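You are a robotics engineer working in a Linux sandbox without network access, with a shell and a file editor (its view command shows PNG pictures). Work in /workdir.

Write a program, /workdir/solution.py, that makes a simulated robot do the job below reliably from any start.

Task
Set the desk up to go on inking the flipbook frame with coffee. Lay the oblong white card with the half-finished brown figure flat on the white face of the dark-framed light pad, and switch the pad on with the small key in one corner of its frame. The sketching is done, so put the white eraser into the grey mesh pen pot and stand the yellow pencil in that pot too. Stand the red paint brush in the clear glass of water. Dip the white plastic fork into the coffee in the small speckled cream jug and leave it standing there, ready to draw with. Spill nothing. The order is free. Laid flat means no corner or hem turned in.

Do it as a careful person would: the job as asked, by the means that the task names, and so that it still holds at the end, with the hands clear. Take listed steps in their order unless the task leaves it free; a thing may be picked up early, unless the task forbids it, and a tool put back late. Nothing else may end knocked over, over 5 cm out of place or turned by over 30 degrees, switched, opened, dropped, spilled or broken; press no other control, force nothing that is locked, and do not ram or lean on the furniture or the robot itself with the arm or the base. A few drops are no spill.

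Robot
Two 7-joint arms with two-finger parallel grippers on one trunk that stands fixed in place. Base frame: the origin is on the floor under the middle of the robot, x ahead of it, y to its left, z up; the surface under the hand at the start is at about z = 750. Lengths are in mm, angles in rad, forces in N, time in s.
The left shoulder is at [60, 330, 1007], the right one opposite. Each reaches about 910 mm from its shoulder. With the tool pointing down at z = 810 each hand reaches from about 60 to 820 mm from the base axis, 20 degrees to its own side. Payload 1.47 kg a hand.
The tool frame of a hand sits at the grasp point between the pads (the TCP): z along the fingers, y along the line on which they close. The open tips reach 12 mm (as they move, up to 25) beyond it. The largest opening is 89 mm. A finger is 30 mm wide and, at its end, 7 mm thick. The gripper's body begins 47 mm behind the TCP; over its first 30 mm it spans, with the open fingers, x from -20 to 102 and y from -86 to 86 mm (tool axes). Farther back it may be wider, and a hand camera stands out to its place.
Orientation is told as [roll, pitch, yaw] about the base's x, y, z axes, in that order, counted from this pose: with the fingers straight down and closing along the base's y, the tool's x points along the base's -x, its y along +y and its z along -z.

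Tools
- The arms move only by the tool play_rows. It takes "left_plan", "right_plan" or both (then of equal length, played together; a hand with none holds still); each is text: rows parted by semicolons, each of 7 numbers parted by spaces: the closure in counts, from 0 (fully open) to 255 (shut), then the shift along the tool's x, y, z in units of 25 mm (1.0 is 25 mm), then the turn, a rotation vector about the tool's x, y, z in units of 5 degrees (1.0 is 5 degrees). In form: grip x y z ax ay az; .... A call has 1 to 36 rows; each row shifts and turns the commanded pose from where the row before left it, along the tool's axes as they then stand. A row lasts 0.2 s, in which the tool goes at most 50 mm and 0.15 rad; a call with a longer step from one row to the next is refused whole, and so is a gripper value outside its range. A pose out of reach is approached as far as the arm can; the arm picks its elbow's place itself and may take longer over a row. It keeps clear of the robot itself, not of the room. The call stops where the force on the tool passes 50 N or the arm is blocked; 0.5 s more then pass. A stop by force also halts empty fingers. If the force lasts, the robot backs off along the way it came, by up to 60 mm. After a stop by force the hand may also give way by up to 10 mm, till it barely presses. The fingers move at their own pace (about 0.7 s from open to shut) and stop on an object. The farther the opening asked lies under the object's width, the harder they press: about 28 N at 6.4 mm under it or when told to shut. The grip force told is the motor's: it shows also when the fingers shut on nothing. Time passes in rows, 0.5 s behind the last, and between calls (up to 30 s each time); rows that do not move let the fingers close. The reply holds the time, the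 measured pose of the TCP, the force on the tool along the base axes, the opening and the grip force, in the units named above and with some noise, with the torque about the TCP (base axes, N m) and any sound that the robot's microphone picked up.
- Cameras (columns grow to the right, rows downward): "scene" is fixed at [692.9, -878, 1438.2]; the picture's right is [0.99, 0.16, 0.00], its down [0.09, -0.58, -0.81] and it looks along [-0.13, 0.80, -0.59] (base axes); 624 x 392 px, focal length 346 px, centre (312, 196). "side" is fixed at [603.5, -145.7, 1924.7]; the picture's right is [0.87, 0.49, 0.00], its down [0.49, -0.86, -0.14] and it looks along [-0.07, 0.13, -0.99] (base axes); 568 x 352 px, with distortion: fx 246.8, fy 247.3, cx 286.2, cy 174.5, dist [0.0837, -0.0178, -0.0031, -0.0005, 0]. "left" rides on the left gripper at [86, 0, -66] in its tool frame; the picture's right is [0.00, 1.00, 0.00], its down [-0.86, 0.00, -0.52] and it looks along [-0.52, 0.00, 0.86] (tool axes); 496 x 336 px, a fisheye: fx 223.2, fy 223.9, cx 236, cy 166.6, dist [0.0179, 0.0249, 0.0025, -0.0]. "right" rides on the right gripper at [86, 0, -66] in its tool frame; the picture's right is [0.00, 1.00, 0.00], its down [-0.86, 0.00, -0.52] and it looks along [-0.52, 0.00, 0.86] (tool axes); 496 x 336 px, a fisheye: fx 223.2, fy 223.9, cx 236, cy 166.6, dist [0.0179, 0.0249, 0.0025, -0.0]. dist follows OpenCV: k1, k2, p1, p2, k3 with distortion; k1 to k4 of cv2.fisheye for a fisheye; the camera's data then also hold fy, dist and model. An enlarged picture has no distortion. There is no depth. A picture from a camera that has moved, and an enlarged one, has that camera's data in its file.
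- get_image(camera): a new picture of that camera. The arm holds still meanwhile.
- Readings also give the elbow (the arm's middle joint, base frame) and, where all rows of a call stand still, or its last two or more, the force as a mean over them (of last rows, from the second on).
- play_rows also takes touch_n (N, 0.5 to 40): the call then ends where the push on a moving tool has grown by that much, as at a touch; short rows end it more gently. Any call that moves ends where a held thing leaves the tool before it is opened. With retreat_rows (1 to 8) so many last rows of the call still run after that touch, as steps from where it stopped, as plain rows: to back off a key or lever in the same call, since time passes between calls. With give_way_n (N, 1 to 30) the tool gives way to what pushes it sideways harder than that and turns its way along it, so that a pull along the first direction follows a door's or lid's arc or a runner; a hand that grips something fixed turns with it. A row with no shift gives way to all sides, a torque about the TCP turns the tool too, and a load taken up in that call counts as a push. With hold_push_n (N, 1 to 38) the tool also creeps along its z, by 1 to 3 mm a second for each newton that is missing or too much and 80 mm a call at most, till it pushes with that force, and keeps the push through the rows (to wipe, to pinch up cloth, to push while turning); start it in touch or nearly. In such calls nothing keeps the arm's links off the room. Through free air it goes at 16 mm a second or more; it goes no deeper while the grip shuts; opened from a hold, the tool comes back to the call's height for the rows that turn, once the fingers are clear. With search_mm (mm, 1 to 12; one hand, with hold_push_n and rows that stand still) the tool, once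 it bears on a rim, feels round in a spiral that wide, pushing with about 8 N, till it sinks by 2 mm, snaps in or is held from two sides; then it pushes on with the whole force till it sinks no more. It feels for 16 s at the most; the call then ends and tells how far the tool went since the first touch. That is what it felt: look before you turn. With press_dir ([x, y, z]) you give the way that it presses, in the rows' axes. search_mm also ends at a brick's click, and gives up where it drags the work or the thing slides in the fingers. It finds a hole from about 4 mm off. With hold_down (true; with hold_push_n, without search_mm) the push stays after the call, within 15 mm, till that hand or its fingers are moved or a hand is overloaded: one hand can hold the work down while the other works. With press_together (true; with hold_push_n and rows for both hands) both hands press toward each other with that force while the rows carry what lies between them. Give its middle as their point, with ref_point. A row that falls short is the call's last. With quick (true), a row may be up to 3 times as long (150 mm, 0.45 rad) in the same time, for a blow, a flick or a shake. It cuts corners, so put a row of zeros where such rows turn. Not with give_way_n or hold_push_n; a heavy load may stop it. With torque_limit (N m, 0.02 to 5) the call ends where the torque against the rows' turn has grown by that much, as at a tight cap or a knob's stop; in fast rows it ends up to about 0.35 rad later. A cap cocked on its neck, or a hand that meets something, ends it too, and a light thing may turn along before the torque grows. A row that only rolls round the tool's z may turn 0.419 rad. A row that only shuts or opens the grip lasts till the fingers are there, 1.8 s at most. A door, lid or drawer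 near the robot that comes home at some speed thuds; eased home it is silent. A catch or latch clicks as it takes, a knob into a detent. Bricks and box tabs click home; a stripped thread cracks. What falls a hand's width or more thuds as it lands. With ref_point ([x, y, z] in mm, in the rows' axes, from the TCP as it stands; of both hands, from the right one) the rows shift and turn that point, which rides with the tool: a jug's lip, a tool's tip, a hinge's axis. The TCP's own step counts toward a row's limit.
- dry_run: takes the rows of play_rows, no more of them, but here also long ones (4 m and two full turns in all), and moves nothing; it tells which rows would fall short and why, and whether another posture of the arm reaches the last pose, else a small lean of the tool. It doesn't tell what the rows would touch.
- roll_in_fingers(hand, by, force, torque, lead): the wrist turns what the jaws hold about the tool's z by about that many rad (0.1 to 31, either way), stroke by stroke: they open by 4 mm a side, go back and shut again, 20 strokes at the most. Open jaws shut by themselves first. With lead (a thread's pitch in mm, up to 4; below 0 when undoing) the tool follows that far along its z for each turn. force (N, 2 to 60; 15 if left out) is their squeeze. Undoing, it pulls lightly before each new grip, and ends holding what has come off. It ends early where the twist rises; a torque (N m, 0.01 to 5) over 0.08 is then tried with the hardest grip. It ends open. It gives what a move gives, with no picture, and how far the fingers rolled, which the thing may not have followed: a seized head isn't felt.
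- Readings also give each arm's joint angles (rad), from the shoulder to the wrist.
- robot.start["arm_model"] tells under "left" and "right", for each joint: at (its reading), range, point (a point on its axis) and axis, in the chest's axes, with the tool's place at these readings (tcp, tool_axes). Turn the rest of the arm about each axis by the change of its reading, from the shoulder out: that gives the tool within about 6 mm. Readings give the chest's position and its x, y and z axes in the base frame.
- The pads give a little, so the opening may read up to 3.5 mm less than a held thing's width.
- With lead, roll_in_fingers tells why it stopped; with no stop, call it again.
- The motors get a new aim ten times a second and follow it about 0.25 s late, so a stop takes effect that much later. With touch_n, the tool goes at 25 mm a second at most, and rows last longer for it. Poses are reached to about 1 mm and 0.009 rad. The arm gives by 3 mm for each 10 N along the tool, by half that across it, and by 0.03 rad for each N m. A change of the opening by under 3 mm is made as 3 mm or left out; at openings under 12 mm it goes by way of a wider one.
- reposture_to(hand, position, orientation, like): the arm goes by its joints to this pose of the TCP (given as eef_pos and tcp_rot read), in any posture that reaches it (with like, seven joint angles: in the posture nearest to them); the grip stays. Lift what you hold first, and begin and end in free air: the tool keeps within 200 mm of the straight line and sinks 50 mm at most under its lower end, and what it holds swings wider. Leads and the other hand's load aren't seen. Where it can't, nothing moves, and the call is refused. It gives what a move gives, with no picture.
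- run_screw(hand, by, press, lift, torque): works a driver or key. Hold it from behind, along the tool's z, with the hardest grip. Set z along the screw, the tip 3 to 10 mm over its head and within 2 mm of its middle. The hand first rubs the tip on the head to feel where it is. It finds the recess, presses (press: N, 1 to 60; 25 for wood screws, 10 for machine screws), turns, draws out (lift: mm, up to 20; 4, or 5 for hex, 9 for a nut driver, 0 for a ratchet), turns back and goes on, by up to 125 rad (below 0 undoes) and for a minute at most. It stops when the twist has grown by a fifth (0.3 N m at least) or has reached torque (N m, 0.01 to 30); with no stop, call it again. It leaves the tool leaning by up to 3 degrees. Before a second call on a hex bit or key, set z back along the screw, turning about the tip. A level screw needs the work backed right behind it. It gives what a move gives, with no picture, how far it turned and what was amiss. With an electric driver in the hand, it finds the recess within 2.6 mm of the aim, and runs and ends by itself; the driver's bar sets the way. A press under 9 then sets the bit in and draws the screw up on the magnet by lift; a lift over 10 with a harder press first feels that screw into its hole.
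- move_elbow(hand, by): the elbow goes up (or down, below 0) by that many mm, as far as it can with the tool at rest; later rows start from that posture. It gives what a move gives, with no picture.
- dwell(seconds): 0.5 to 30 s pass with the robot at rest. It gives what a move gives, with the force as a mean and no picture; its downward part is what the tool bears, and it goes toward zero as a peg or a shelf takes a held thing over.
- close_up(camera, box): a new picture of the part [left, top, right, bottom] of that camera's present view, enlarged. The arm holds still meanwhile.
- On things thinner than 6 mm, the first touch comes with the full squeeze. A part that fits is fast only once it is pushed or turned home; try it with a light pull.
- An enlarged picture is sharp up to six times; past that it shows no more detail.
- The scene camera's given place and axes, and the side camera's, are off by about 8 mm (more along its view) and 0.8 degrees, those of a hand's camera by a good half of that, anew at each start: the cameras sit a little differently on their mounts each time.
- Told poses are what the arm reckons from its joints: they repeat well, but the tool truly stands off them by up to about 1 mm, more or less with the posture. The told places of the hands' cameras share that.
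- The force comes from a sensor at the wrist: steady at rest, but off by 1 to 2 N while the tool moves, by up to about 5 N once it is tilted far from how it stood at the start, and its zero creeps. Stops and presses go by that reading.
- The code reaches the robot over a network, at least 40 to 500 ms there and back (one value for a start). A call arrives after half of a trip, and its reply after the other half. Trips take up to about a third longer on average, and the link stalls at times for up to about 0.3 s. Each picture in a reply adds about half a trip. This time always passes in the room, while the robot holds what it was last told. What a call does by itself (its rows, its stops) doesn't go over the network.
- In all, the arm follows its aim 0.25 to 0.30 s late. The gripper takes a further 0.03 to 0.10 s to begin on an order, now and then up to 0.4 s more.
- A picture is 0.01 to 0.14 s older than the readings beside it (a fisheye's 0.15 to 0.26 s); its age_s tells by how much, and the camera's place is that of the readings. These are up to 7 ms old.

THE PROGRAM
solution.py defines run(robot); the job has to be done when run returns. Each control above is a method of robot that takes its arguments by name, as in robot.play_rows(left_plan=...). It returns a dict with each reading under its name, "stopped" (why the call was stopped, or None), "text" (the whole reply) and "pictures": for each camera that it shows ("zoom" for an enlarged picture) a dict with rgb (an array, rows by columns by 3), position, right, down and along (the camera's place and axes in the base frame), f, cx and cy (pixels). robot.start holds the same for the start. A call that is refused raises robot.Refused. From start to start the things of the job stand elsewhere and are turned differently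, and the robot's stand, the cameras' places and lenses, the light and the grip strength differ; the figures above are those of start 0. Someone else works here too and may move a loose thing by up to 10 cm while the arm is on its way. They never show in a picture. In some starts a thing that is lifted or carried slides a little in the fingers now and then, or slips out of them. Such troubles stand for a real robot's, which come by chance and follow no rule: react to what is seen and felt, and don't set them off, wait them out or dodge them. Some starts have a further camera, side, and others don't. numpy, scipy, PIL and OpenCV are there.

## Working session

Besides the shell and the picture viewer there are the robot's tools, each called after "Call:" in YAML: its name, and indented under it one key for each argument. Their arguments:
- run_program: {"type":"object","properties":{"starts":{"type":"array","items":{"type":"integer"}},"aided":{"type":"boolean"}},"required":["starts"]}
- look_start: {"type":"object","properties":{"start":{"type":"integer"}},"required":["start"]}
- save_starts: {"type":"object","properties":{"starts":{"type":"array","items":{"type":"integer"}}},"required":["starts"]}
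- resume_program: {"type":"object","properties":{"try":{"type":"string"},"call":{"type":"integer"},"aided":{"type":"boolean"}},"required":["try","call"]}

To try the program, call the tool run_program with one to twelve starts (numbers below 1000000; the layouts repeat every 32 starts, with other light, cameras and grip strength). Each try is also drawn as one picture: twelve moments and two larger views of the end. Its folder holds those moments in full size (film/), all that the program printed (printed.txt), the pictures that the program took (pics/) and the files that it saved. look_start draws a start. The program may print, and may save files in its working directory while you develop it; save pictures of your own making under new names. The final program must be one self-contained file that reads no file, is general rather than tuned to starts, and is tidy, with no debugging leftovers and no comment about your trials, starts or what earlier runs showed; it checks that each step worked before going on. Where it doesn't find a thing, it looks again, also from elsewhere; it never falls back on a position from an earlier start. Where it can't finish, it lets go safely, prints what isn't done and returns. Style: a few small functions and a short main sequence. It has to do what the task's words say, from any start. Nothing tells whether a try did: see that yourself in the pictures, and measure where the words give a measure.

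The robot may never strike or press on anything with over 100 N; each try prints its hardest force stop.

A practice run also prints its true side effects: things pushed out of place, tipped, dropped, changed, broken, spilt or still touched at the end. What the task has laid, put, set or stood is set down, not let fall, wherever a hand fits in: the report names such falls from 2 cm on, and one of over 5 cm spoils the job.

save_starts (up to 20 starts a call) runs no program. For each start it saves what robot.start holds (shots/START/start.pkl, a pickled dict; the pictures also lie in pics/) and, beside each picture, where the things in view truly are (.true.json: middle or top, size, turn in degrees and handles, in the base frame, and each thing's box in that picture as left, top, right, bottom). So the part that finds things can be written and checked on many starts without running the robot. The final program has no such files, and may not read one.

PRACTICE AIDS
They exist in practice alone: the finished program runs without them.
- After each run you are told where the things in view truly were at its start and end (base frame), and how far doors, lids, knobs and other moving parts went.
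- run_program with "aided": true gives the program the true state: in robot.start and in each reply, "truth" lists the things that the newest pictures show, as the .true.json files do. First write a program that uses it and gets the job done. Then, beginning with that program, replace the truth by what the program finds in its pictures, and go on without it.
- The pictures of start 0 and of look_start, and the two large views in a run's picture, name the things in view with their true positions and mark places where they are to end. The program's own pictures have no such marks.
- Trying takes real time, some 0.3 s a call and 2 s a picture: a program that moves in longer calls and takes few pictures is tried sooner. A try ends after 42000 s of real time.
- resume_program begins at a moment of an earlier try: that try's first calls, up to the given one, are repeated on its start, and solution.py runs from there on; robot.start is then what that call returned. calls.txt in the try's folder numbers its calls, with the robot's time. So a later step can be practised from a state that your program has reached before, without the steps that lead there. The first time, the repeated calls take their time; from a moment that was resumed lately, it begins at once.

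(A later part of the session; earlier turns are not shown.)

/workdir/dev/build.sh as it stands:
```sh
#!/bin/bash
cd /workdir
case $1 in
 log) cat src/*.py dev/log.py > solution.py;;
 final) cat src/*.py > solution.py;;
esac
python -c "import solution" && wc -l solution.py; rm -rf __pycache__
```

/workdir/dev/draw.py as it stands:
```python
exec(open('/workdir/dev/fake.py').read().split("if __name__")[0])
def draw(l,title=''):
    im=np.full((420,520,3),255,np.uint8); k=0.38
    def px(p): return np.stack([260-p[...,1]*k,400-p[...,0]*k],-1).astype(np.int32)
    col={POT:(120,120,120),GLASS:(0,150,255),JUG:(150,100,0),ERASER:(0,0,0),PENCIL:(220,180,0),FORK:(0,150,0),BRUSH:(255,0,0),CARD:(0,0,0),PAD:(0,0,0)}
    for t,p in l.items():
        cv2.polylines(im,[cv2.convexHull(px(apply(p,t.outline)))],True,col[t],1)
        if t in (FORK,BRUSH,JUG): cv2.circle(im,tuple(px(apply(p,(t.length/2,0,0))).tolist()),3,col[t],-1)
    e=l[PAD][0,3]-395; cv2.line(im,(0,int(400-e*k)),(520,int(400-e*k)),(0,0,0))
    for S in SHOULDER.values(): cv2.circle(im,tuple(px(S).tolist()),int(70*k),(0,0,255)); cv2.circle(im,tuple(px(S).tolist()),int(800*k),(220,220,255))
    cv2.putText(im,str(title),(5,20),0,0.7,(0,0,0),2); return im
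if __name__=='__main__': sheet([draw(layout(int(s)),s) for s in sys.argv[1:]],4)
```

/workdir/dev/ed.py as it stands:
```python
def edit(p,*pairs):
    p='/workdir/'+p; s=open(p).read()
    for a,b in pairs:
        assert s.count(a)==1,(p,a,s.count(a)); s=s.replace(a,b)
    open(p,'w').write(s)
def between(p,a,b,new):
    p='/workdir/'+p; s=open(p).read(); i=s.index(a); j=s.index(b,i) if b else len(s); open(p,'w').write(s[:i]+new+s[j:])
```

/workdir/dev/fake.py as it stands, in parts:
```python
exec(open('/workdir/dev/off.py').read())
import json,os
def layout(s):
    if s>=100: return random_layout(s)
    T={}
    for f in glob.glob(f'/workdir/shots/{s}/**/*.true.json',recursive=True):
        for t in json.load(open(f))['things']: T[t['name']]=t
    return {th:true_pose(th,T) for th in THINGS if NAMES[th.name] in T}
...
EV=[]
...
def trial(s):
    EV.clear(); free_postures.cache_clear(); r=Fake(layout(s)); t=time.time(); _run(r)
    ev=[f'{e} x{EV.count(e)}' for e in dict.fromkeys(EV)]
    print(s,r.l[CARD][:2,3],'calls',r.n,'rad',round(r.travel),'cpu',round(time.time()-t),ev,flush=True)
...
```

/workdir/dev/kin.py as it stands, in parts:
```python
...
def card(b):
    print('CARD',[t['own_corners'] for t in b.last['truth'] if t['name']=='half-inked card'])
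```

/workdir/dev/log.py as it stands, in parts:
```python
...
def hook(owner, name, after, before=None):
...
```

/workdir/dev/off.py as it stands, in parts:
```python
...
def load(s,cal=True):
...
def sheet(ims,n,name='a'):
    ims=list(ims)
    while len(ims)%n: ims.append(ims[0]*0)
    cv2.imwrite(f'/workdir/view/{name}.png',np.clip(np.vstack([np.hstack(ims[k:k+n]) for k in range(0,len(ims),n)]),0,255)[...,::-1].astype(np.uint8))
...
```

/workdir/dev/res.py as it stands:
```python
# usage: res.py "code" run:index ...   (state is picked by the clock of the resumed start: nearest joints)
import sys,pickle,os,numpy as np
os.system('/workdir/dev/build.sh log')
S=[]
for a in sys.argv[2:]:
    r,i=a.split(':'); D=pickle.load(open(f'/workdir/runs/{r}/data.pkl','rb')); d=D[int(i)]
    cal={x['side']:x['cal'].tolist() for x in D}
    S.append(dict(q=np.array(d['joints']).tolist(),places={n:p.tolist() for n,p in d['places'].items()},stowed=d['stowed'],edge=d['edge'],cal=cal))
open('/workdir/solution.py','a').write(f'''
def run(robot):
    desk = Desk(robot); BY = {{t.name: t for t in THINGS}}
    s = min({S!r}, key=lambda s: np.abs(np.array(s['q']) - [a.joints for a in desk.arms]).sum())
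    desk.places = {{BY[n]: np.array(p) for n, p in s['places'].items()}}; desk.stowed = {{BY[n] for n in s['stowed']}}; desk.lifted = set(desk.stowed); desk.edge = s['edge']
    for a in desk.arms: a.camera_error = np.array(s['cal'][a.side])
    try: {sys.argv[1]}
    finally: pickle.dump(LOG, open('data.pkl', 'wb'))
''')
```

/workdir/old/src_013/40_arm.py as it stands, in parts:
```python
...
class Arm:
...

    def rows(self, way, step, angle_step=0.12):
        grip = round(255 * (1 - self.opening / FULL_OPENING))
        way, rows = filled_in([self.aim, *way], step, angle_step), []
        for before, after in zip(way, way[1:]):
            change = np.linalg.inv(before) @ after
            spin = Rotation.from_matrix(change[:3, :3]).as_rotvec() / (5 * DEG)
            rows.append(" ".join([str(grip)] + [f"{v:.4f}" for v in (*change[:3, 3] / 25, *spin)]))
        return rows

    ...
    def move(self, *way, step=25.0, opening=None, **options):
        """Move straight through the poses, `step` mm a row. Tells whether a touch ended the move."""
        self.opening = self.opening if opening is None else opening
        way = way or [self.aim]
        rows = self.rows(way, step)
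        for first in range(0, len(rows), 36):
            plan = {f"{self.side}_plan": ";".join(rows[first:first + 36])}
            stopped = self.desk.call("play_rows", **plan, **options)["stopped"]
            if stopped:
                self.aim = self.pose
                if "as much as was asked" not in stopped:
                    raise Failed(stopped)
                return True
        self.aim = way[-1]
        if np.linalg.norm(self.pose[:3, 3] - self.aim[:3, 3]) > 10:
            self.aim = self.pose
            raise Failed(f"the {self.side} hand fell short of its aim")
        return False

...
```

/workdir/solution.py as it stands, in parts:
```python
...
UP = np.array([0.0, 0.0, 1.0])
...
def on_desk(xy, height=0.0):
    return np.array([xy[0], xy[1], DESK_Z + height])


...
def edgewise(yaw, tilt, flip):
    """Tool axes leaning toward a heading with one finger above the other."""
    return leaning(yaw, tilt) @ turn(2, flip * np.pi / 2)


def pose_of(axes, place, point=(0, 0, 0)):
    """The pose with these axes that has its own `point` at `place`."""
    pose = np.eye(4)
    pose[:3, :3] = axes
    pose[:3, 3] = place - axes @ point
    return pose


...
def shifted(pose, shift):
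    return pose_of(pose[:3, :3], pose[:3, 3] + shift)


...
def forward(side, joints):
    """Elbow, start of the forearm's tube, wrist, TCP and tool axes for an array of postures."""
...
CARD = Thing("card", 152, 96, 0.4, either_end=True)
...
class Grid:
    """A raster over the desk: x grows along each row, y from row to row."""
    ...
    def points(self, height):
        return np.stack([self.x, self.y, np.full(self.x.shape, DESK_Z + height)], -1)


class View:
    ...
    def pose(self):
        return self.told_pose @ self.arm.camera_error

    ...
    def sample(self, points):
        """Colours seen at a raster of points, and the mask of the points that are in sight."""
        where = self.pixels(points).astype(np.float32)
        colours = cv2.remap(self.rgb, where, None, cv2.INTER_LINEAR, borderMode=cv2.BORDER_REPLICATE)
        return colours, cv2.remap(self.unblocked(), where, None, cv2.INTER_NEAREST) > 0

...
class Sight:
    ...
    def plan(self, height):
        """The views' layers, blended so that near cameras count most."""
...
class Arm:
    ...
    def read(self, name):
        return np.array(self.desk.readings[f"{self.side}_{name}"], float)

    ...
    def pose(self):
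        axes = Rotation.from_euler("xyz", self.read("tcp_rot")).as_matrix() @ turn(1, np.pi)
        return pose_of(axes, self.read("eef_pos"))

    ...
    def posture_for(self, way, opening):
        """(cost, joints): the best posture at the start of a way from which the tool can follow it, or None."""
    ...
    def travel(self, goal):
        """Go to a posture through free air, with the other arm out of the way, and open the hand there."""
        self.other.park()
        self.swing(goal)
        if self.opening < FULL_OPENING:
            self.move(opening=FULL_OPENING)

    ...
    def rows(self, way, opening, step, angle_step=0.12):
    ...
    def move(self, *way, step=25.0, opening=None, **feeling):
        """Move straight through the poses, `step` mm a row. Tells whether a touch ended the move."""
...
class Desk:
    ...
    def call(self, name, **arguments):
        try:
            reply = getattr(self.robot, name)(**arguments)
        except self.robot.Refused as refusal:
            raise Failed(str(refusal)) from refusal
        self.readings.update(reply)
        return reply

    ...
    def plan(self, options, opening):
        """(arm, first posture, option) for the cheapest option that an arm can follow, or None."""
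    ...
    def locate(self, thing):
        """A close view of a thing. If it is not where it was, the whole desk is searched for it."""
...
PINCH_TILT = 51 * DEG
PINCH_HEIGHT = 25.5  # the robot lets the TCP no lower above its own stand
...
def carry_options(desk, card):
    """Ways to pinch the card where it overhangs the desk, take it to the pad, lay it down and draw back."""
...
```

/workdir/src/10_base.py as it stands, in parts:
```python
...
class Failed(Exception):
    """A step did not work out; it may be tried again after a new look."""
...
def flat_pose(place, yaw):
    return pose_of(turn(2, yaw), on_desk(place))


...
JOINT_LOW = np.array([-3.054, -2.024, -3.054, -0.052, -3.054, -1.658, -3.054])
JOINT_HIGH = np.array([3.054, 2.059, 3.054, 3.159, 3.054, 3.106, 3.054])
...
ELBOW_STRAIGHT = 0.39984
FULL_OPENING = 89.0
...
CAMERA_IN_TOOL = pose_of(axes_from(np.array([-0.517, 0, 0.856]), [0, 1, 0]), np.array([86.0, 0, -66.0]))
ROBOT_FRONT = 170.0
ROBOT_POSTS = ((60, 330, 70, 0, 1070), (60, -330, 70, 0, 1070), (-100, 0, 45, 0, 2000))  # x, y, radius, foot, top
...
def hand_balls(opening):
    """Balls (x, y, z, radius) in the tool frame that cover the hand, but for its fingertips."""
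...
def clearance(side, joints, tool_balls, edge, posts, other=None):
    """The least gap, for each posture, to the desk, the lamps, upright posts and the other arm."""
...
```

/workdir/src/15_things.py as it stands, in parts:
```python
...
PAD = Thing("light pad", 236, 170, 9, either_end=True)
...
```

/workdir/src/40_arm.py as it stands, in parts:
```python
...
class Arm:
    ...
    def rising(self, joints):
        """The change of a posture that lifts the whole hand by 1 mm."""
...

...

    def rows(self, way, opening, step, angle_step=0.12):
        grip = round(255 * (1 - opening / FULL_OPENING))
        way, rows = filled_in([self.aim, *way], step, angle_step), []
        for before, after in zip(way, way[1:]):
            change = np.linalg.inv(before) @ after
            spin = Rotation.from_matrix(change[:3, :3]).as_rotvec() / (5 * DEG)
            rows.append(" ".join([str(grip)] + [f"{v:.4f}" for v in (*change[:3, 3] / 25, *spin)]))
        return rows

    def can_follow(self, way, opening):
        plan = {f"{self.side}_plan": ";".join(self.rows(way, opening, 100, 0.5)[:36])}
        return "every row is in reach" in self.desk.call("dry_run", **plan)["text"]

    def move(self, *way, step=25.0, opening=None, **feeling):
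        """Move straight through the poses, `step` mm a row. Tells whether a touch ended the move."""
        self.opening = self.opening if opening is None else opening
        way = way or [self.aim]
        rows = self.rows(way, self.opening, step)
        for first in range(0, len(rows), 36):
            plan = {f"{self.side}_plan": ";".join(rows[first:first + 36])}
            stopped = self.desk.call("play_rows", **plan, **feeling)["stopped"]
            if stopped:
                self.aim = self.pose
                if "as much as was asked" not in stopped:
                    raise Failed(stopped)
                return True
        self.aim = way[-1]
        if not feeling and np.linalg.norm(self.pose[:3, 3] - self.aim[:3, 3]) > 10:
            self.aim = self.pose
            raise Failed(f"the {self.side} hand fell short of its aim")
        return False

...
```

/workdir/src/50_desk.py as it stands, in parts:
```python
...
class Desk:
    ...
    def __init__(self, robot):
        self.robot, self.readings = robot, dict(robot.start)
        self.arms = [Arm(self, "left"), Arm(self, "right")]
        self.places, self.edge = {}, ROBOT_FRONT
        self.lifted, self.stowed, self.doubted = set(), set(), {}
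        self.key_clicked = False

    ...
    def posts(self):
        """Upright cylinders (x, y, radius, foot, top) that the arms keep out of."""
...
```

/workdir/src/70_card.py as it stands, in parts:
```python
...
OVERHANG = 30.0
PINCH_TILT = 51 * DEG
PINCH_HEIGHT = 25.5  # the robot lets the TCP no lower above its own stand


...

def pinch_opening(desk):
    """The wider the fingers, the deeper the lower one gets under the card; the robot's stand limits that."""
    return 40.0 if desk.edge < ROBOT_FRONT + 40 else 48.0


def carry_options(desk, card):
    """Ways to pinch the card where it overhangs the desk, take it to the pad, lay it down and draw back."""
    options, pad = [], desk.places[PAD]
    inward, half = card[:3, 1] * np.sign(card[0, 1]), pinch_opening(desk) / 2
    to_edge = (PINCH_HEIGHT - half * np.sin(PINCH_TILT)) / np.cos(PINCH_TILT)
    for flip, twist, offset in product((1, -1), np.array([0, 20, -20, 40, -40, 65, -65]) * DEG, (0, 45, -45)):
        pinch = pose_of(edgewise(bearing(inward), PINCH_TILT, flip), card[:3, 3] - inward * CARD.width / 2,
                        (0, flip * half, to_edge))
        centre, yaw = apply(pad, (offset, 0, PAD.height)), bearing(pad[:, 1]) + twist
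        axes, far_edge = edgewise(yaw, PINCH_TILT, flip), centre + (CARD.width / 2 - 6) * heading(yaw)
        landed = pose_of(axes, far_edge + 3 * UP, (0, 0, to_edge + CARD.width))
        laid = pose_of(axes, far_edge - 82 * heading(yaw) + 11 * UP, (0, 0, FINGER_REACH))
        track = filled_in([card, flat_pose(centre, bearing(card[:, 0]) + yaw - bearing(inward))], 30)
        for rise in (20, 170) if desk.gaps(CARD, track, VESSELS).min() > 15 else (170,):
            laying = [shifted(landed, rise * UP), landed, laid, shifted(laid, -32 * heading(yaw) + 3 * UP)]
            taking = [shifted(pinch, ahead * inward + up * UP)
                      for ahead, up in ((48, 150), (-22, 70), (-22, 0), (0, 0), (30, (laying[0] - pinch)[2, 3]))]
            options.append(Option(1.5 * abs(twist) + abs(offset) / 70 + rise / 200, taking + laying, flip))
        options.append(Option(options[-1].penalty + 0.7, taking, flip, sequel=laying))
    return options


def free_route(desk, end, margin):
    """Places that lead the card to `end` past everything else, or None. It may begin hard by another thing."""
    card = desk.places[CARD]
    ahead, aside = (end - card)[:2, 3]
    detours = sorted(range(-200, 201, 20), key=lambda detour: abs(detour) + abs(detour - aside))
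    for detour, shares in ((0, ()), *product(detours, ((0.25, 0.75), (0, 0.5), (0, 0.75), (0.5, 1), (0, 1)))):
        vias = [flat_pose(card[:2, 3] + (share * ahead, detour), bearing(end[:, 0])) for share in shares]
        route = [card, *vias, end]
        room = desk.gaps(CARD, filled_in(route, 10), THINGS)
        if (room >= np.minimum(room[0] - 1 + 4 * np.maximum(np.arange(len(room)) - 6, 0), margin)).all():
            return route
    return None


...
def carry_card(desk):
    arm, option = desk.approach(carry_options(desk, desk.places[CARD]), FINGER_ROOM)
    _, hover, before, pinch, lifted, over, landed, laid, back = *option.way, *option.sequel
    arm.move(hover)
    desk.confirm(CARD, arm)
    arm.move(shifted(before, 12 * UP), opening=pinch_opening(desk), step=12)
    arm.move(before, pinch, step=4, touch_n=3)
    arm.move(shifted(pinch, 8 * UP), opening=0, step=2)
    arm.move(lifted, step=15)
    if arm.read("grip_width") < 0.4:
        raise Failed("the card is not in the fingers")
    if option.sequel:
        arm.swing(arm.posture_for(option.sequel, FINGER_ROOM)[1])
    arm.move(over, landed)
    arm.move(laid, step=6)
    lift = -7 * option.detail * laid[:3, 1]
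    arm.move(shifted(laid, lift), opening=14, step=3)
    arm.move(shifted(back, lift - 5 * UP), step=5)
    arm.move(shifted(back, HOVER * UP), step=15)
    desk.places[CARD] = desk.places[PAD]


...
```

```bash
cd /workdir && head -12 runs/020_start14/notes.txt | cut -c1-220; cat runs/021_start18/notes.txt | cut -c1-200; ls runs/008_start14; head -c 2500 runs/008_start14/printed.txt
```

```text
[394s c3 #0] find card locate 0.98 [201.8 110.  -92.7] 
[394s c3 #0] card_on_pad  -379.55
[402s c7 #0] dry_run left hand would fall short: row 4, 5 (row 4: the arm would meet the robot's body; short by 18.0 mm and 0.0 rad; another 
[407s c9 #0] dry_run left hand would fall short: row 4, 5 (row 4: the arm would meet the robot's body; short by 18.0 mm and 0.0 rad; another 
[412s c11 #0] dry_run left hand would fall short: row 4, 5 (row 4: the arm would meet the robot's body; short by 18.0 mm and 0.0 rad; another 
[415s c15 #0] dry_run left hand would fall short: row 4, 5 (row 4: the arm would meet the robot's body; short by 18.0 mm and 0.0 rad; another 
[415s c15 #0] FAILED approach no arm can get there
[424s c20 #1] find card locate 0.98 [202.  109.8  87.3] 
[424s c20 #1] card_on_pad  -379.44
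[432s c24 #1] dry_run left hand would fall short: row 4, 5 (row 4: the arm would meet the robot's body; short by 18.0 mm and 0.0 rad; another 
[437s c26 #1] dry_run left hand would fall short: row 4, 5, 6, 7, 8, 9, 10, 11, 12, 13 (row 4: the arm would meet the robot's body; short by 1
[442s c28 #1] dry_run left hand would fall short: row 4, 5 (row 4: the arm would meet the robot's body; short by 18.0 mm and 0.0 rad; another 
[481s c3 #0] find card locate 0.98 [351.8 -24.8 -85.2] 
[481s c3 #0] card_on_pad  -387.27
[488s c5 #0] PLAN ('carry_card', None) left tilt 51.0 pen 2.6 [ 2.3 -0.1 -1.1  2.4 -1.3  1.  -2.5]
[491s c8 #1] find card confirm 0.96 [353.  -24.   94.9] 
[496s c10 #1]   move carry_card  [ 1.5 -0.2 -0.3] F [ 1.  -0.2 -0.3] w 48.7
[497s c11 #1]   move carry_card  [ 0.7 -0.1 -0.3] F [ 0.9 -0.3 -0.5] w 1.7
[524s c26 #2] find card locate 0.89 [725.2 170.6  50.3] 
[524s c26 #2] card_on_pad  -18.27
[529s c30 #2] PLAN ('slide_card', None) left tilt 6.0 pen 0.21 [ 0.2  0.9 -0.   1.1  0.1  1.  -0.5]
[530s c32 #3] find card confirm 0.9 [725.6 170.   50. ] 
[534s c34 #3]   move slide_card touch [0.4 0.3 4.9] F [ 0.6 -0.4  0.3] w 60.9
[544s c42 #4] find card locate 0.93 [725.2 168.8  89.5] 
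[544s c42 #4] card_on_pad  18.56
calls.txt
film
film.png
pics
printed.txt
solution.py
goto right [ 250 -520 1150] [-0.29 -0.69 -0.28  2.07 -0.18  1.74  2.3 ] -> [-0.269, -0.696, -0.295, 2.073, -0.19, 1.742, 2.314] [249.6, -520.5, 1149.7] None 6.2
move left [ 365  150 1000] -> [365.0, 149.8, 999.9] [0.002, 0.002, 0.0] None F [0.0, 0.2, 0.3] w 22.1 q [1.08, -0.466, -0.466, 2.34, -0.216, 1.232, -2.41] t 7.5 []
[364.9, 150.1, 999.8] [365.0, 150.0, 999.9]
CASE 60 0 0.6981317007977318 1 [147.91955263  60.         767.49617912]
goto left [208.  60. 917.] [ 1.74 -0.49 -0.11  2.82 -1.03  1.19 -2.47] -> [1.695, -0.489, -0.063, 2.815, -1.014, 1.176, -2.48] [207.9, 59.6, 917.6] None 11.1
move left [147.9  60.  797.5] -> [147.1, 59.2, 797.2] [0.868, -0.005, -1.568] None F [0.5, 0.4, 1.0] w 22.1 q [1.735, -0.01, 0.068, 2.782, -1.08, 1.0, -1.995] t 13.2 []
every row is in reach
move left [147.9  60.  761.5] -> [147.6, 60.4, 774.3] [0.868, -0.005, -1.568] None F [0.4, 0.2, 1.6] w 22.1 q [1.724, 0.086, 0.066, 2.766, -1.141, 0.967, -1.909] t 17.7 []
[]
move left [147.9  60.  797.5] -> [147.7, 60.7, 797.5] [0.872, 0.003, -1.569] None F [0.5, 0.2, 0.8] w 22.1 q [1.724, -0.01, 0.082, 2.784, -1.075, 1.007, -2.004] t 18.8 []
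move left [207.9  60.  917.5] -> [208.0, 59.5, 918.6] [0.878, -0.004, -1.571] None F [0.6, 0.4, 1.1] w 22.1 q [1.682, -0.492, -0.049, 2.817, -1.014, 1.173, -2.473] t 20.9 []
CASE 60 0 0.6981317007977318 -1 [147.91955263  60.         767.49617912]
goto left [208.  60. 917.] [ 1.7  -0.49 -0.07  2.82 -1.02  1.18  0.67] -> [1.616, -0.494, 0.009, 2.82, -0.988, 1.143, 0.646] [207.8, 60.1, 917.5] None 25.3
move left [147.9  60.  797.5] -> [148.1, 60.3, 797.3] [-0.877, -0.001, 1.569] None F [0.5, 0.1, 1.3] w 22.1 q [1.676, -0.01, 0.131, 2.784, -1.084, 1.007, 1.143] t 27.4 []
every row is in reach
move left [147.9  60.  761.5] -> [148.6, 60.0, 774.3] [-0.874, -0.002, 1.569] None F [0.5, -0.2, 1.1] w 22.1 q [1.665, 0.093, 0.126, 2.763, -1.15, 0.977, 1.232] t 31.9 []
[]
move left [147.9  60.  797.5] -> [148.0, 61.0, 797.9] [-0.874, 0.0, 1.567] None F [0.8, 0.3, 1.2] w 22.1 q [1.665, -0.016, 0.141, 2.787, -1.08, 1.005, 1.141] t 33.0 []
move left [207.9  60.  917.5] -> [209.2, 60.3, 917.5] [-0.871, 0.0, 1.574] None F [1.1, 0.1, 1.4] w 22.1 q [1.627, -0.494, -0.005, 2.819, -0.995, 1.148, 0.648] t 35.1 []
CASE 100 -15 0.6981317007977318 1 [148.33118389 103.12664985 767.49617912]
goto left [208. 103. 917.] [ 1.7  -0.16  0.26  2.86  2.04 -0.96  1.03] -> [1.639, -0.159, 0.323, 2.859, 2.047, -0.956, 1.025] [208.3, 103.4, 916.9] None 39.6
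move left [148.3 103.1 
```

```bash
cd /workdir && python dev/res.py "probe(desk)" 017_start14:38; cat >> solution.py <<'E'
def probe(desk):
    desk.locate(CARD)
    arm, q, option = desk.plan(carry_options(desk, desk.places[CARD]), 22); arm.travel(q)
    for w in (89, 40, 0):
        arm.move(opening=w)
        print(w, desk.call("dry_run", **{f"{arm.side}_plan": ";".join(arm.rows(option.way, w, 100, 0.5))})["text"][:400])
    _, hover, before, pinch, *_ = option.way
    for p in (hover, shifted(before, 12 * UP), before, pinch):
        arm.move(p, opening=40, step=4, touch_n=4); print(p[:3, 3], arm.pose[:3, 3], arm.joints, forward(arm.side, arm.joints)[2], arm.read('wrist_force'))
E
```

```text
1443 solution.py
```

Call:
resume_program:
  try: "017_start14"
  call: 222

```text
start 14: the program ran to its end; ended at 420 s after 16 calls; force stops 0; side effects: card is still touched; picture: runs/022_start14/film.png
truly, at the start (base frame, mm): half-inked card middle [510.0, 30.0, 750.0], its own corners [[462.0, 106.0, 750.0], [462.0, -46.0, 750.0], [558.0, -46.0, 750.0], [558.0, 106.0, 750.0]], 100% lying open; light pad face top [575.0, 270.0, 759.0], turned -90.0 degrees; eraser middle [258.0, 4.0, 755.0], turned 27.0 degrees; pen pot middle [358.0, 343.0, 799.0], turned -150.0 degrees; pencil middle [372.0, 116.0, 754.0], turned 33.0 degrees; paint brush middle [780.0, -333.0, 753.0], turned -126.0 degrees; rinsing glass middle [447.0, -454.0, 796.0], turned 6.0 degrees; stained plastic fork middle [583.0, -59.0, 756.0], turned 131.0 degrees; small coffee jug middle [598.0, -252.0, 790.0], turned -6.0 degrees; light pad middle [575.0, 270.0, 754.0], turned -90.0 degrees
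truly, at the end (base frame, mm): half-inked card middle [210.0, 110.0, 750.0], its own corners [[165.0, 188.0, 750.0], [159.0, 36.0, 750.0], [255.0, 32.0, 750.0], [261.0, 184.0, 750.0]], 100% lying open; light pad face top [575.0, 270.0, 759.0], turned -90.0 degrees; eraser middle [367.0, 347.0, 773.0], turned 32.0 degrees; pen pot middle [358.0, 341.0, 799.0], turned -149.0 degrees; pencil middle [365.0, 354.0, 825.0], turned 61.0 degrees; paint brush middle [472.0, -463.0, 835.0], turned -30.0 degrees; rinsing glass middle [447.0, -454.0, 796.0], turned 6.0 degrees; stained plastic fork middle [574.0, -234.0, 822.0], turned 121.0 degrees; small coffee jug middle [598.0, -252.0, 790.0], turned -6.0 degrees; paper napkin middle [520.0, -600.0, 750.0], its own corners [[443.0, -550.0, 750.0], [470.0, -677.0, 750.0], [597.0, -650.0, 751.0], [570.0, -523.0, 751.0]], 100% lying open; light pad middle [575.0, 270.0, 754.0], turned -90.0 degrees
89 left hand would fall short: row 4, 5 (row 4: the arm would meet the robot's body; short by 18.0 mm and 0.0 rad; another posture of the arm reaches the last pose)
40 left hand would fall short: row 4, 5 (row 4: the arm would meet the robot's body; short by 6.0 mm and 0.0 rad; another posture of the arm reaches the last pose)
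0 every row is in reach
[132.2 113.3 845.5] [134.3 113.5 846.2] [ 0.   0.9  2.   2.9 -1.3  1.9  1.3] [ -10.4  137.3 1058.9] [0.2 0.1 1. ]
[132.2 113.3 787.5] [133.4 113.4 788.3] [ 0.2  0.8  1.6  2.9 -1.4  1.7  1.5] [ -10.2  127.3 1002.3] [0.3 0.1 1. ]
[132.2 113.3 775.5] [133.3 113.6 781.4] [ 0.3  0.8  1.6  2.9 -1.4  1.7  1.5] [-10.1 125.9 995.8] [0.2 0.5 0.9]
[154.1 112.2 775.5] [156.  112.5 780.8] [ 0.1  0.8  1.6  2.9 -1.5  1.7  1.4] [ 12.1 129.7 994.5] [0.1 0.3 1. ]
```

```bash
cd /workdir && python dev/res.py "probe(desk)" 017_start14:38; cat >> solution.py <<'E'
def probe(desk):
    def P(edge, y, up=0):
        half = 24; to_edge = (PINCH_HEIGHT - half * np.sin(PINCH_TILT)) / np.cos(PINCH_TILT)
        return pose_of(edgewise(0, PINCH_TILT, 1), on_desk((edge - 30 - 22, y), up), (0, half, to_edge))
    for arm, y0, cases in ((desk.arms[0], 130, [(e, 130) for e in (190, 200, 210, 215, 220, 225, 230, 240)]), (desk.arms[1], -620, [(180, y) for y in (-620, -580, -550, -520, -490)]), (desk.arms[0], 620, [(180, y) for y in (620, 580, 550, 520, 490)])):
        f = arm.posture_for([P(250, y0, 150), P(200, y0, 70), P(200, y0)], 22); print(f)
        if not f: continue
        arm.travel(f[1]); arm.move(opening=48)
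        for e, y in cases: print(e, y, desk.call("dry_run", **{f"{arm.side}_plan": ";".join(arm.rows([P(e, y, 70), P(e, y)], 48, 100, 0.5))})["text"][:140])
E
cat > /tmp/t.py <<'E'
exec(open('/workdir/dev/off.py').read())
D,A=load('017_start14'); G=Grid((-100,-1100),(1100,900),2.0); s=0;w=1e-9
for d in D[:8]:
    v=d['view'];c,m=v.sample(G.points(0));k=m*(400/np.linalg.norm(G.points(0)-v.pose[:3,3],axis=2))**8;s=s+c*k[...,None];w=w+k
im=np.ascontiguousarray((s/w[...,None]).transpose(1,0,2)[::-1,::-1])
for y in range(-1000,900,200): cv2.putText(im,f'|{y}',((900-y)//2,590),0,.5,(255,255,0))
sheet([im],1)
E
python /tmp/t.py
```

```text
1443 solution.py
```

View /workdir/view/a.png

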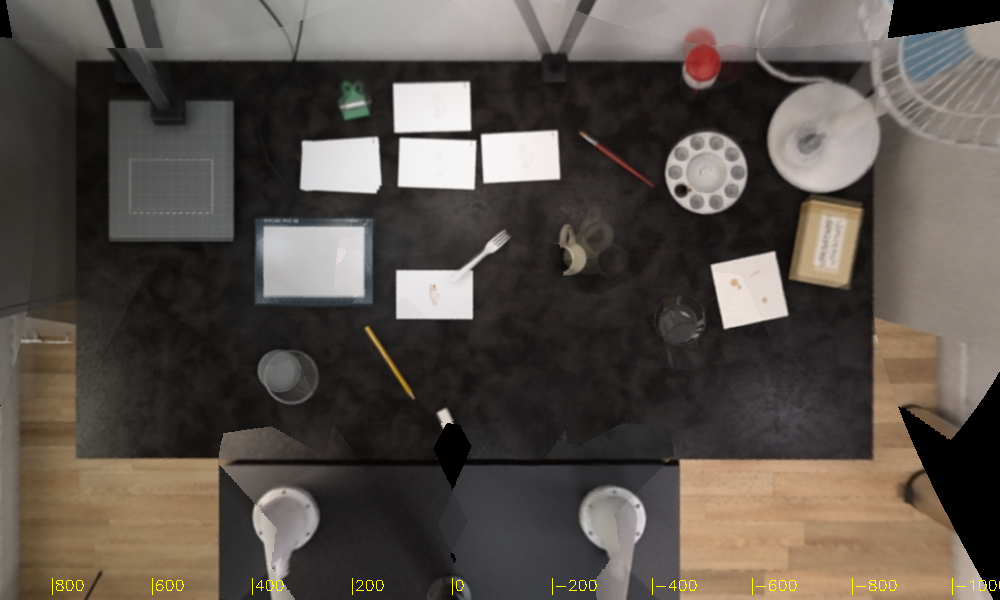

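Call:
resume_program:
  try: "017_start14"
  call: 222

```text
start 14: the program ran to its end; ended at 425 s after 31 calls; force stops 0; side effects: none; picture: runs/023_start14/film.png
truly, at the start (base frame, mm): half-inked card middle [510.0, 30.0, 750.0], its own corners [[462.0, 106.0, 750.0], [462.0, -46.0, 750.0], [558.0, -46.0, 750.0], [558.0, 106.0, 750.0]], 100% lying open; light pad face top [575.0, 270.0, 759.0], turned -90.0 degrees; eraser middle [258.0, 4.0, 755.0], turned 27.0 degrees; pen pot middle [358.0, 343.0, 799.0], turned -150.0 degrees; pencil middle [372.0, 116.0, 754.0], turned 33.0 degrees; paint brush middle [780.0, -333.0, 753.0], turned -126.0 degrees; rinsing glass middle [447.0, -454.0, 796.0], turned 6.0 degrees; stained plastic fork middle [583.0, -59.0, 756.0], turned 131.0 degrees; small coffee jug middle [598.0, -252.0, 790.0], turned -6.0 degrees; light pad middle [575.0, 270.0, 754.0], turned -90.0 degrees
truly, at the end (base frame, mm): half-inked card middle [203.0, 110.0, 750.0], its own corners [[159.0, 188.0, 750.0], [151.0, 36.0, 750.0], [248.0, 32.0, 750.0], [255.0, 184.0, 750.0]], 100% lying open; light pad face top [575.0, 270.0, 759.0], turned -90.0 degrees; eraser middle [367.0, 347.0, 773.0], turned 32.0 degrees; pen pot middle [358.0, 341.0, 799.0], turned -149.0 degrees; pencil middle [365.0, 354.0, 825.0], turned 61.0 degrees; paint brush middle [472.0, -463.0, 835.0], turned -30.0 degrees; rinsing glass middle [447.0, -454.0, 796.0], turned 6.0 degrees; stained plastic fork middle [574.0, -234.0, 822.0], turned 121.0 degrees; small coffee jug middle [598.0, -252.0, 790.0], turned -6.0 degrees; paper napkin middle [520.0, -600.0, 750.0], its own corners [[443.0, -550.0, 750.0], [470.0, -677.0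, 750.0], [597.0, -650.0, 751.0], [570.0, -523.0, 751.0]], 100% lying open
truly, parts that move: lens flap turns from 0 (shut) to 150 (open) degrees: 0 at the start, 0 to 0 on the way, 0 at the end; shutter button slides from 0 (shut) to 3 (open) mm: -0 at the start, -0 to -0 on the way, -0 at the end; camera power dial turns from 0 (shut) to 60 (open) degrees: 0 at the start, 0 to 0 on the way, 0 at the end; camera carriage slides from -160 (shut) to 40 (open) mm: -0.1 at the start, -0.1 to -0.1 on the way, -0.1 at the end
(np.float64(3.823027820734467), array([-0.1,  1.6,  2.2,  2.9, -1.3,  2.5,  1.1]))
190 130 left hand would fall short: row 2 (row 2: the arm would meet the robot's body; short by 9.0 mm and 0.0 rad; no clear posture reaches the las
200 130 left hand would fall short: row 2 (row 2: the arm would meet the robot's body; short by 9.0 mm and 0.0 rad; no clear posture reaches the las
210 130 left hand would fall short: row 2 (row 2: the arm would meet the robot's body; short by 9.0 mm and 0.0 rad; no clear posture reaches the las
215 130 left hand would fall short: row 2 (row 2: the arm would meet the robot's body; short by 9.0 mm and 0.0 rad; no clear posture reaches the las
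220 130 left hand would fall short: row 2 (row 2: the arm would meet the robot's body; short by 7.0 mm and 0.0 rad; no clear posture reaches the las
225 130 left hand would fall short: row 2 (row 2: the arm would meet the robot's body; short by 3.0 mm and 0.0 rad; no clear posture reaches the las
230 130 every row is in reach
240 130 every row is in reach
(np.float64(1.784779272368779), array([-0.8, -0.6, -0.8,  2.8,  0.7,  0.9, -0.4]))
180 -620 every row is in reach
180 -580 every row is in reach
180 -550 every row is in reach
180 -520 every row is in reach
180 -490 every row is in reach
(np.float64(1.7849318952208573), array([-0.8, -0.6, -0.8,  2.8,  0.7,  0.9,  2.7]))
180 620 every row is in reach
180 580 every row is in reach
180 550 every row is in reach
180 520 every row is in reach
180 490 left hand would fall short: row 2, 3 (row 2: the arm would meet the robot's body; short by 16.0 mm and 0.0 rad; no clear posture reaches the
```

```bash
cd /workdir && cat > /tmp/e.py <<'E'
exec(open('/workdir/dev/ed.py').read())
between('src/70_card.py','def pinch_opening','def carry_options','')
edit('src/70_card.py',
("PINCH_HEIGHT = 25.5  # the robot lets the TCP no lower above its own stand\n","PINCH_OPENING = 48.0\nCARD_FROM_TCP = 11.0  # along the fingers, where the pinched card begins\n"),
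("""    options, pad = [], desk.places[PAD]
    inward, half = card[:3, 1] * np.sign(card[0, 1]), pinch_opening(desk) / 2
    to_edge = (PINCH_HEIGHT - half * np.sin(PINCH_TILT)) / np.cos(PINCH_TILT)
""","""    options, pad, inward = [], desk.places[PAD], card[:3, 1] * np.sign(card[0, 1])
    near_edge = card[:3, 3] - inward * CARD.width / 2
    if near_edge[0] < STAND_FRONT + 25 and abs(near_edge[1]) < STAND_SIDE + 70:
        return []  # the robot's own stand leaves no room for the lower finger
"""),
("""PINCH_TILT, flip), card[:3, 3] - inward * CARD.width / 2,
                        (0, flip * half, to_edge))""","""PINCH_TILT, flip), near_edge,
                        (0, flip * PINCH_OPENING / 2, CARD_FROM_TCP))"""),
("(0, 0, to_edge + CARD.width)","(0, 0, CARD_FROM_TCP + CARD.width)"),
("(-22, 70), (-22, 0)","(-18, 70), (-18, 0)"),
("opening=pinch_opening(desk)","opening=PINCH_OPENING"),
("""    card = desk.places[CARD]
    for aside, margin in product(sorted(range(-400, 401, 25), key=abs), (35, 10)):
        end = flat_pose((desk.edge + CARD.width / 2 - OVERHANG, card[1, 3] + aside), np.sign(card[1, 0]) * np.pi / 2)
""","""    card, along_edge = desk.places[CARD], desk.places[PAD][1, 3] + np.arange(-915, 390, 25)
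    for y, margin in product(sorted(along_edge, key=lambda y: abs(y - card[1, 3])), (35, 10)):
        end = flat_pose((desk.edge + CARD.width / 2 - OVERHANG, y), np.sign(card[1, 0]) * np.pi / 2)
"""))
edit('src/10_base.py',("ROBOT_FRONT = 170.0","STAND_FRONT, STAND_SIDE = 170.0, 460.0"))
edit('src/50_desk.py',("ROBOT_FRONT","STAND_FRONT"))
between('src/40_arm.py','    def can_follow','    def move','''    def can_follow(self, way, opening):
        """Ask the robot. It goes by the fingers as they stand, so they are narrowed if its own body is too near."""
        plan = {f"{self.side}_plan": ";".join(self.rows(way, 100, 0.5)[:36])}
        verdict = self.desk.call("dry_run", **plan)["text"]
        if "robot's body" in verdict:
            self.move(opening=opening)
            verdict = self.desk.call("dry_run", **plan)["text"]
        return "every row is in reach" in verdict

''')
edit('src/40_arm.py',("""    def rows(self, way, opening, step, angle_step=0.12):
        grip = round(255 * (1 - opening / FULL_OPENING))""","""    def rows(self, way, step, angle_step=0.12):
        grip = round(255 * (1 - self.opening / FULL_OPENING))"""),("self.rows(way, self.opening, step)","self.rows(way, step)"))
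E
python /tmp/e.py; export OMP_NUM_THREADS=1 OPENBLAS_NUM_THREADS=1; cat > /tmp/t.py <<'E'
exec(open('/workdir/dev/fake.py').read().split("if __name__")[0])
hook(globals(),'carry_card',None,lambda d:EV.append(str(d.places[CARD][:2,3])))
for s in [12,14]+[s for s in range(100,170) if layout(s)[CARD][0,3]<520]: trial(s)
E
timeout 550 python /tmp/t.py | cut -c1-250
```

```text
12 [560. -20.] calls 161 rad 91 cpu 13 ['bring brush x1', '[248. -45.] x1']
14 [510.  30.] calls 145 rad 83 cpu 15 ['[ 198. -545.] x1']
Not done: laying the card on the pad (the right arm has no free way).
107 [510. -20.] calls 162 rad 106 cpu 14 ['[ 198. -545.] x2', "F:['lay_card', 'attempt', 'work_through', 'run']the right arm has no free way x2"]
Not done: putting the eraser into the pen pot (no arm can get there).
108 [510.  30.] calls 154 rad 92 cpu 16 ['bring eraser x2', 'rake_ eraser x2', "F:['bring_within_reach', 'stow', 'attempt', 'work_through']no arm can get there x2", '[198. 530.] x1']
Not done: laying the card on the pad (the right arm has no free way).
114 [510. -20.] calls 172 rad 104 cpu 16 ['[ 198. -545.] x2', "F:['lay_card', 'attempt', 'work_through', 'run']the right arm has no free way x2"]
117 [510.  30.] calls 150 rad 92 cpu 17 ['[ 198. -545.] x1']
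Not done: laying the card on the pad (there is no free way to slide the card to the desk's edge).
123 [510. -20.] calls 165 rad 100 cpu 28 ['bring brush x1', "F:['attempt', 'work_through', 'run', 'trial']there is no free way to slide  x2"]
Not done: laying the card on the pad (the right arm has no free way).
142 [510. -70.] calls 194 rad 125 cpu 19 ['bring fork x1', '[ 198. -545.] x2', "F:['lay_card', 'attempt', 'work_through', 'run']the right arm has no free way x2"]
147 [510.  30.] calls 156 rad 86 cpu 9 ['[198. 530.] x1']
Not done: laying the card on the pad (there is no free way to slide the card to the desk's edge).
148 [510. -20.] calls 146 rad 81 cpu 35 ['bring fork x1', "F:['attempt', 'work_through', 'run', 'trial']there is no free way to slide  x2"]
155 [510. -20.] calls 154 rad 83 cpu 13 ['[ 198. -545.] x1']
Not done: putting the fork into the jug (no arm can get there).
157 [510. -20.] calls 125 rad 72 cpu 43 ['bring fork x2', 'rake_ fork x2', "F:['bring_within_reach', 'stow', 'attempt', 'work_through']no arm can get there x2", '[ 198. -545.] x1']
160 [510. -20.] calls 164 rad 93 cpu 15 ['[ 198. -545.] x1']
```

```bash
cd /workdir && cat > /tmp/e.py <<'E'
exec(open('/workdir/dev/ed.py').read())
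between('src/40_arm.py','    def route_to','    def reposture','''    def postures_around(self, near, far, spread, rng):
        """Random postures close to `near`: lifted a little, and on the way to `far`."""
        ahead, lift, loose = rng.random((3, 150, 1))
        postures = near + 0.5 * ahead ** 2 * (far - near) + 200 * lift * self.rising(near)
        return np.clip(postures + loose * rng.normal(0, spread, postures.shape), JOINT_LOW + 0.1, JOINT_HIGH - 0.1)

    def route_to(self, goal):
        """Postures to pass on the way to `goal`. Away from both ends the arm has to gain room, by `growth` a rad."""
        start, rng = self.joints, np.random.default_rng(0)
        tip = (0, 0, 70, 90) if self.holds_something else (0, 0, 15, 20)
        around = np.vstack([hand_balls(self.opening), tip]), self.desk.edge, self.desk.posts(), self.other
        ends = clearance(self.side, np.array([start, goal]), *around)

        def free(first, second, growth):
            postures = first + np.linspace(0, 1, 28)[:, None, None] * (second - first)
            room = clearance(self.side, postures.reshape(-1, 7), *around).reshape(postures.shape[:2])
            wanted = [end - 3 + growth * np.abs(postures - q)[..., :6].max(2) for end, q in zip(ends, (start, goal))]
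            return ((room > np.minimum(np.minimum(*wanted), 32)) & (postures[..., 3] > ELBOW_STRAIGHT + 0.1)).all(0)

        if free(start, goal, 50).all():
            return [goal]
        for growth, spread in product((50, 15), (0.15, 0.4, 0.8, 1.5)):
            out, back = self.postures_around(start, goal, spread, rng), self.postures_around(goal, start, spread, rng)
            out, back = out[free(start, out, growth)], back[free(back, goal, growth)]
            if len(out) and len(back):
                out, back = rng.choice(out, round(600 * spread)), rng.choice(back, round(600 * spread))
                routes = [[a, b, goal] for a, b, good in zip(out, back, free(out, back, growth)) if good]
                if routes:
                    return min(routes, key=lambda route: np.linalg.norm(np.diff([start, *route], axis=0), axis=1).sum())
        raise Failed(f"the {self.side} arm has no free way")

''')
E
python /tmp/e.py; export OMP_NUM_THREADS=1 OPENBLAS_NUM_THREADS=1; cat > /tmp/t.py <<'E'
exec(open('/workdir/dev/fake.py').read().split("if __name__")[0])
hook(globals(),'carry_card',None,lambda d:EV.append(str(d.places[CARD][:2,3])))
def show(r,a,g):
    if a.holds_something:
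        Q=[a.joints,*r]; P=np.concatenate([np.linspace(x,y,4)[:-1] for x,y in zip(Q,Q[1:])]+[[g]]); print(np.array(Q)); f=forward(a.side,P); print(np.c_[f[3],f[4][:,2,2]].T)
hook(Arm,'route_to',show)
for s in [14,18,107,114,142]: trial(s)
E
timeout 550 python /tmp/t.py | cut -c1-250;  python dev/draw.py 123 148 107 114
```

```text
[[-0.5  0.8  0.9  1.6 -0.4  1.  -2.7]
 [-0.2 -0.3  0.3  2.3  0.1  0.8 -0.1]]
[[ 653.   606.   561.7  512.5]
 [ 170.6  195.3  237.2  277.3]
 [ 855.2  892.1  943.6 1000.7]
 [  -1.    -1.    -1.    -1. ]]
[[ 0.2  1.2 -2.5  2.7  1.1  2.3 -0.9]
 [-0.2  0.2 -1.6  2.1  0.4  2.  -0.9]
 [-0.5 -0.5 -0.2  2.1  0.   1.7 -0.9]
 [-0.6 -0.6  0.   2.2  0.   1.3 -0.9]]
[[ 186.5  149.3  119.3   97.   167.7  234.8  287.   309.7  331.9  353.3]
 [-545.  -541.1 -550.1 -595.1 -580.1 -553.5 -506.2 -515.6 -524.  -530.6]
 [ 999.3  970.7  964.2  978.8  980.6 1024.1 1095.  1101.3 1111.3 1124.5]
 [  -0.6   -0.6   -0.6   -0.6   -0.7   -0.8   -1.    -1.    -1.    -1. ]]
[[-0.6 -0.6  0.   2.2  0.   1.3 -0.9]
 [-0.3 -0.7  0.   2.5  0.   1.  -0. ]]
[[ 353.3  369.2  380.5  387.1]
 [-530.6 -499.8 -467.6 -434.8]
 [1124.5 1098.7 1072.4 1045.7]
 [  -1.    -1.    -1.    -1. ]]
[[ 0.2  1.2 -2.5  2.7  1.1  2.3 -0.9]
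 [-0.2  0.2 -1.6  2.1  0.4  2.  -0.9]
 [-0.5 -0.5 -0.2  2.1  0.   1.7 -0.9]
 [-0.6 -0.6  0.   2.2  0.   1.3 -0.9]]
[[ 186.5  149.3  119.3   97.   167.7  234.8  287.   309.7  331.9  353.3]
 [-545.  -541.1 -550.1 -595.1 -580.1 -553.5 -506.2 -515.6 -524.  -530.6]
 [ 999.3  970.7  964.2  978.8  980.6 1024.1 1095.  1101.3 1111.3 1124.5]
 [  -0.6   -0.6   -0.6   -0.6   -0.7   -0.8   -1.    -1.    -1.    -1. ]]
Not done: laying the card on the pad (the right arm has no free way).
14 [510.  30.] calls 148 rad 80 cpu 19 ['[ 198. -545.] x2', "F:['swing', 'carry_card', 'lay_card', 'attempt']the right arm has no free way x2"]
[[ 0.2  1.   0.1  1.   0.4  0.8 -2.6]
 [ 0.2  0.3  0.1  1.7 -0.   0.9  0. ]]
[[ 798.5  764.6  719.2  663.8]
 [  75.8  103.8  141.1  184.7]
 [ 853.7  911.4  961.4 1000.7]
 [  -0.9   -0.9   -0.9   -1. ]]
[[ 2.4 -0.3 -1.1  2.3 -1.3  1.2 -2.7]
 [ 1.6 -0.2 -0.7  2.1 -1.5  0.8 -2.6]
 [ 0.2  0.3 -0.   1.7 -2.3 -0.2 -2.6]
 [-0.1  0.4  0.1  1.7 -2.3 -0.4 -2.6]]
[[ 336.5  392.3  445.2  492.6  576.1  650.3  694.5  694.   691.3  686.3]
 [ -70.   -78.9  -75.7  -62.6  -38.3   26.3  150.3  176.1  202.5  229.1]
 [ 999.3 1050.6 1103.9 1155.5 1180.3 1133.9 1052.1 1033.2 1015.5  999.3]
 [  -0.6   -0.6   -0.5   -0.4   -0.2   -0.3   -0.5   -0.5   -0.6   -0.6]]
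18 [660. -70.] calls 174 rad 91 cpu 8 ['bring brush x1', '[348. -70.] x1']
[[-0.3  0.7  0.7  1.6 -0.3  0.9 -2.7]
 [-0.3 -0.3  0.5  2.3  0.2  0.8 -0.1]]
[[ 653.   611.   564.4  513.4]
 [ 120.6  148.3  188.6  233.1]
 [ 855.2  913.4  961.6 1000.7]
 [  -1.    -1.    -1.    -1. ]]
[[ 0.2  1.2 -2.5  2.7  1.1  2.3 -0.9]
 [ 1.7  1.  -1.9  2.2 -0.5  0.6 -1.8]
 [ 1.5  0.8 -1.1  1.4 -1.9 -0.3 -1.5]
 [ 1.2  0.7 -0.6  1.2 -2.6 -0.5 -1.7]]
[[ 186.5  131.1  253.8  576.2  689.9  661.9  540.1  536.   536.4  543.5]
 [-545.  -533.5 -620.5 -392.  -158.1   83.2  233.3  224.6  211.1  193.5]
 [ 999.3  954.9 1054.2 1137.9 1122.4 1068.5 1039.  1010.6  997.6  999.3]
 [  -0.6   -1.    -0.6   -0.2   -0.1   -0.2   -0.4   -0.5   -0.6   -0.6]]
107 [510. -20.] calls 159 rad 101 cpu 12 ['[ 198. -545.] x1']
[[-0.3  0.7  0.7  1.6 -0.3  0.9 -2.7]
 [-0.3 -0.3  0.5  2.3  0.2  0.8 -0.1]]
[[ 653.   611.   564.4  513.4]
 [ 120.6  148.3  188.6  233.1]
 [ 855.2  913.4  961.6 1000.7]
 [  -1.    -1.    -1.    -1. ]]
[[ 0.2  1.2 -2.5  2.7  1.1  2.3 -0.9]
 [-0.2  0.2 -1.4  2.4  0.7  1.8 -1. ]
 [-0.5 -0.5 -0.1  2.2  0.   1.4 -0.9]
 [-0.6 -0.6  0.   2.2  0.   1.3 -0.9]]
[[ 186.5  158.7  162.6  191.4  239.5  295.9  353.8  353.6  353.4  353.3]
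 [-545.  -544.5 -538.1 -554.2 -544.3 -548.6 -529.9 -530.3 -530.5 -530.6]
 [ 999.3  942.9  911.2  913.2  932.3  995.8 1109.8 1114.6 1119.5 1124.5]
 [  -0.6   -0.6   -0.5   -0.5   -0.6   -0.9   -1.    -1.    -1.    -1. ]]
[[-0.6 -0.6  0.   2.2  0.   1.3 -0.9]
 [-0.4 -0.5  0.1  2.2  0.1  1.3 -0.7]
 [ 0.3 -0.1  0.4  1.9  0.3  1.1 -0.4]
 [ 0.2  0.1  0.3  1.9 -0.   0.9  0. ]]
[[ 353.3  379.8  403.5  424.   480.1  484.6  429.7  475.   516.2  553.3]
 [-530.6 -502.1 -470.6 -436.3 -301.3 -144.    14.2  -10.9  -37.4  -64.6]
 [1124.5 1120.2 1115.6 1110.7 1107.2 1099.8 1091.7 1069.5 1046.1 1021.7]
 [  -1.    -1.    -1.    -1.    -1.    -1.    -0.9   -1.    -1.    -1. ]]
[[ 0.2  1.2 -2.5  2.7  1.1  2.3 -0.9]
 [-0.2  0.2 -1.4  2.4  0.7  1.8 -1. ]
 [-0.5 -0.5 -0.1  2.2  0.   1.4 -0.9]
 [-0.6 -0.6  0.   2.2  0.   1.3 -0.9]]
[[ 186.5  158.7  162.6  191.4  239.5  295.9  353.8  353.6  353.4  353.3]
 [-545.  -544.5 -538.1 -554.2 -544.3 -548.6 -529.9 -530.3 -530.5 -530.6]
 [ 999.3  942.9  911.2  913.2  932.3  995.8 1109.8 1114.6 1119.5 1124.5]
 [  -0.6   -0.6   -0.5   -0.5   -0.6   -0.9   -1.    -1.    -1.    -1. ]]
Not done: laying the card on the pad (the right arm has no free way).
114 [510. -20.] calls 172 rad 101 cpu 18 ['[ 198. -545.] x2', "F:['swing', 'carry_card', 'lay_card', 'attempt']the right arm has no free way x2"]
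[[-0.1  0.7  0.6  1.5 -0.1  0.9 -2.7]
 [-0.  -0.2  0.3  2.3  0.1  0.8 -0.1]]
[[ 653.   613.5  567.2  514.9]
 [  70.6  100.1  142.   188.7]
 [ 855.2  916.1  965.2 1000.7]
 [  -1.    -1.    -1.    -1. ]]
[[ 0.2  1.2 -2.5  2.7  1.1  2.3 -0.9]
 [ 0.3  1.3 -2.4  2.6  1.   2.1 -0.9]
 [ 1.3  1.1 -1.4  1.7 -0.8  0.4 -1.1]
 [ 1.5  0.9 -1.1  1.2 -2.7 -0.6 -1.2]]
[[ 186.5  177.2  167.1  156.6  123.   428.   767.1  752.5  639.   536.3]
 [-545.  -550.  -555.9 -562.9 -624.4 -673.7 -255.7  -11.   133.3  155.9]
 [ 999.3  989.2  981.8  977.2 1016.8 1123.2 1070.2 1028.6  985.6  999.3]
 [  -0.6   -0.7   -0.8   -0.9   -0.8   -0.2   -0.    -0.2   -0.4   -0.6]]
142 [510. -70.] calls 193 rad 117 cpu 16 ['bring fork x1', '[ 198. -545.] x1']
```

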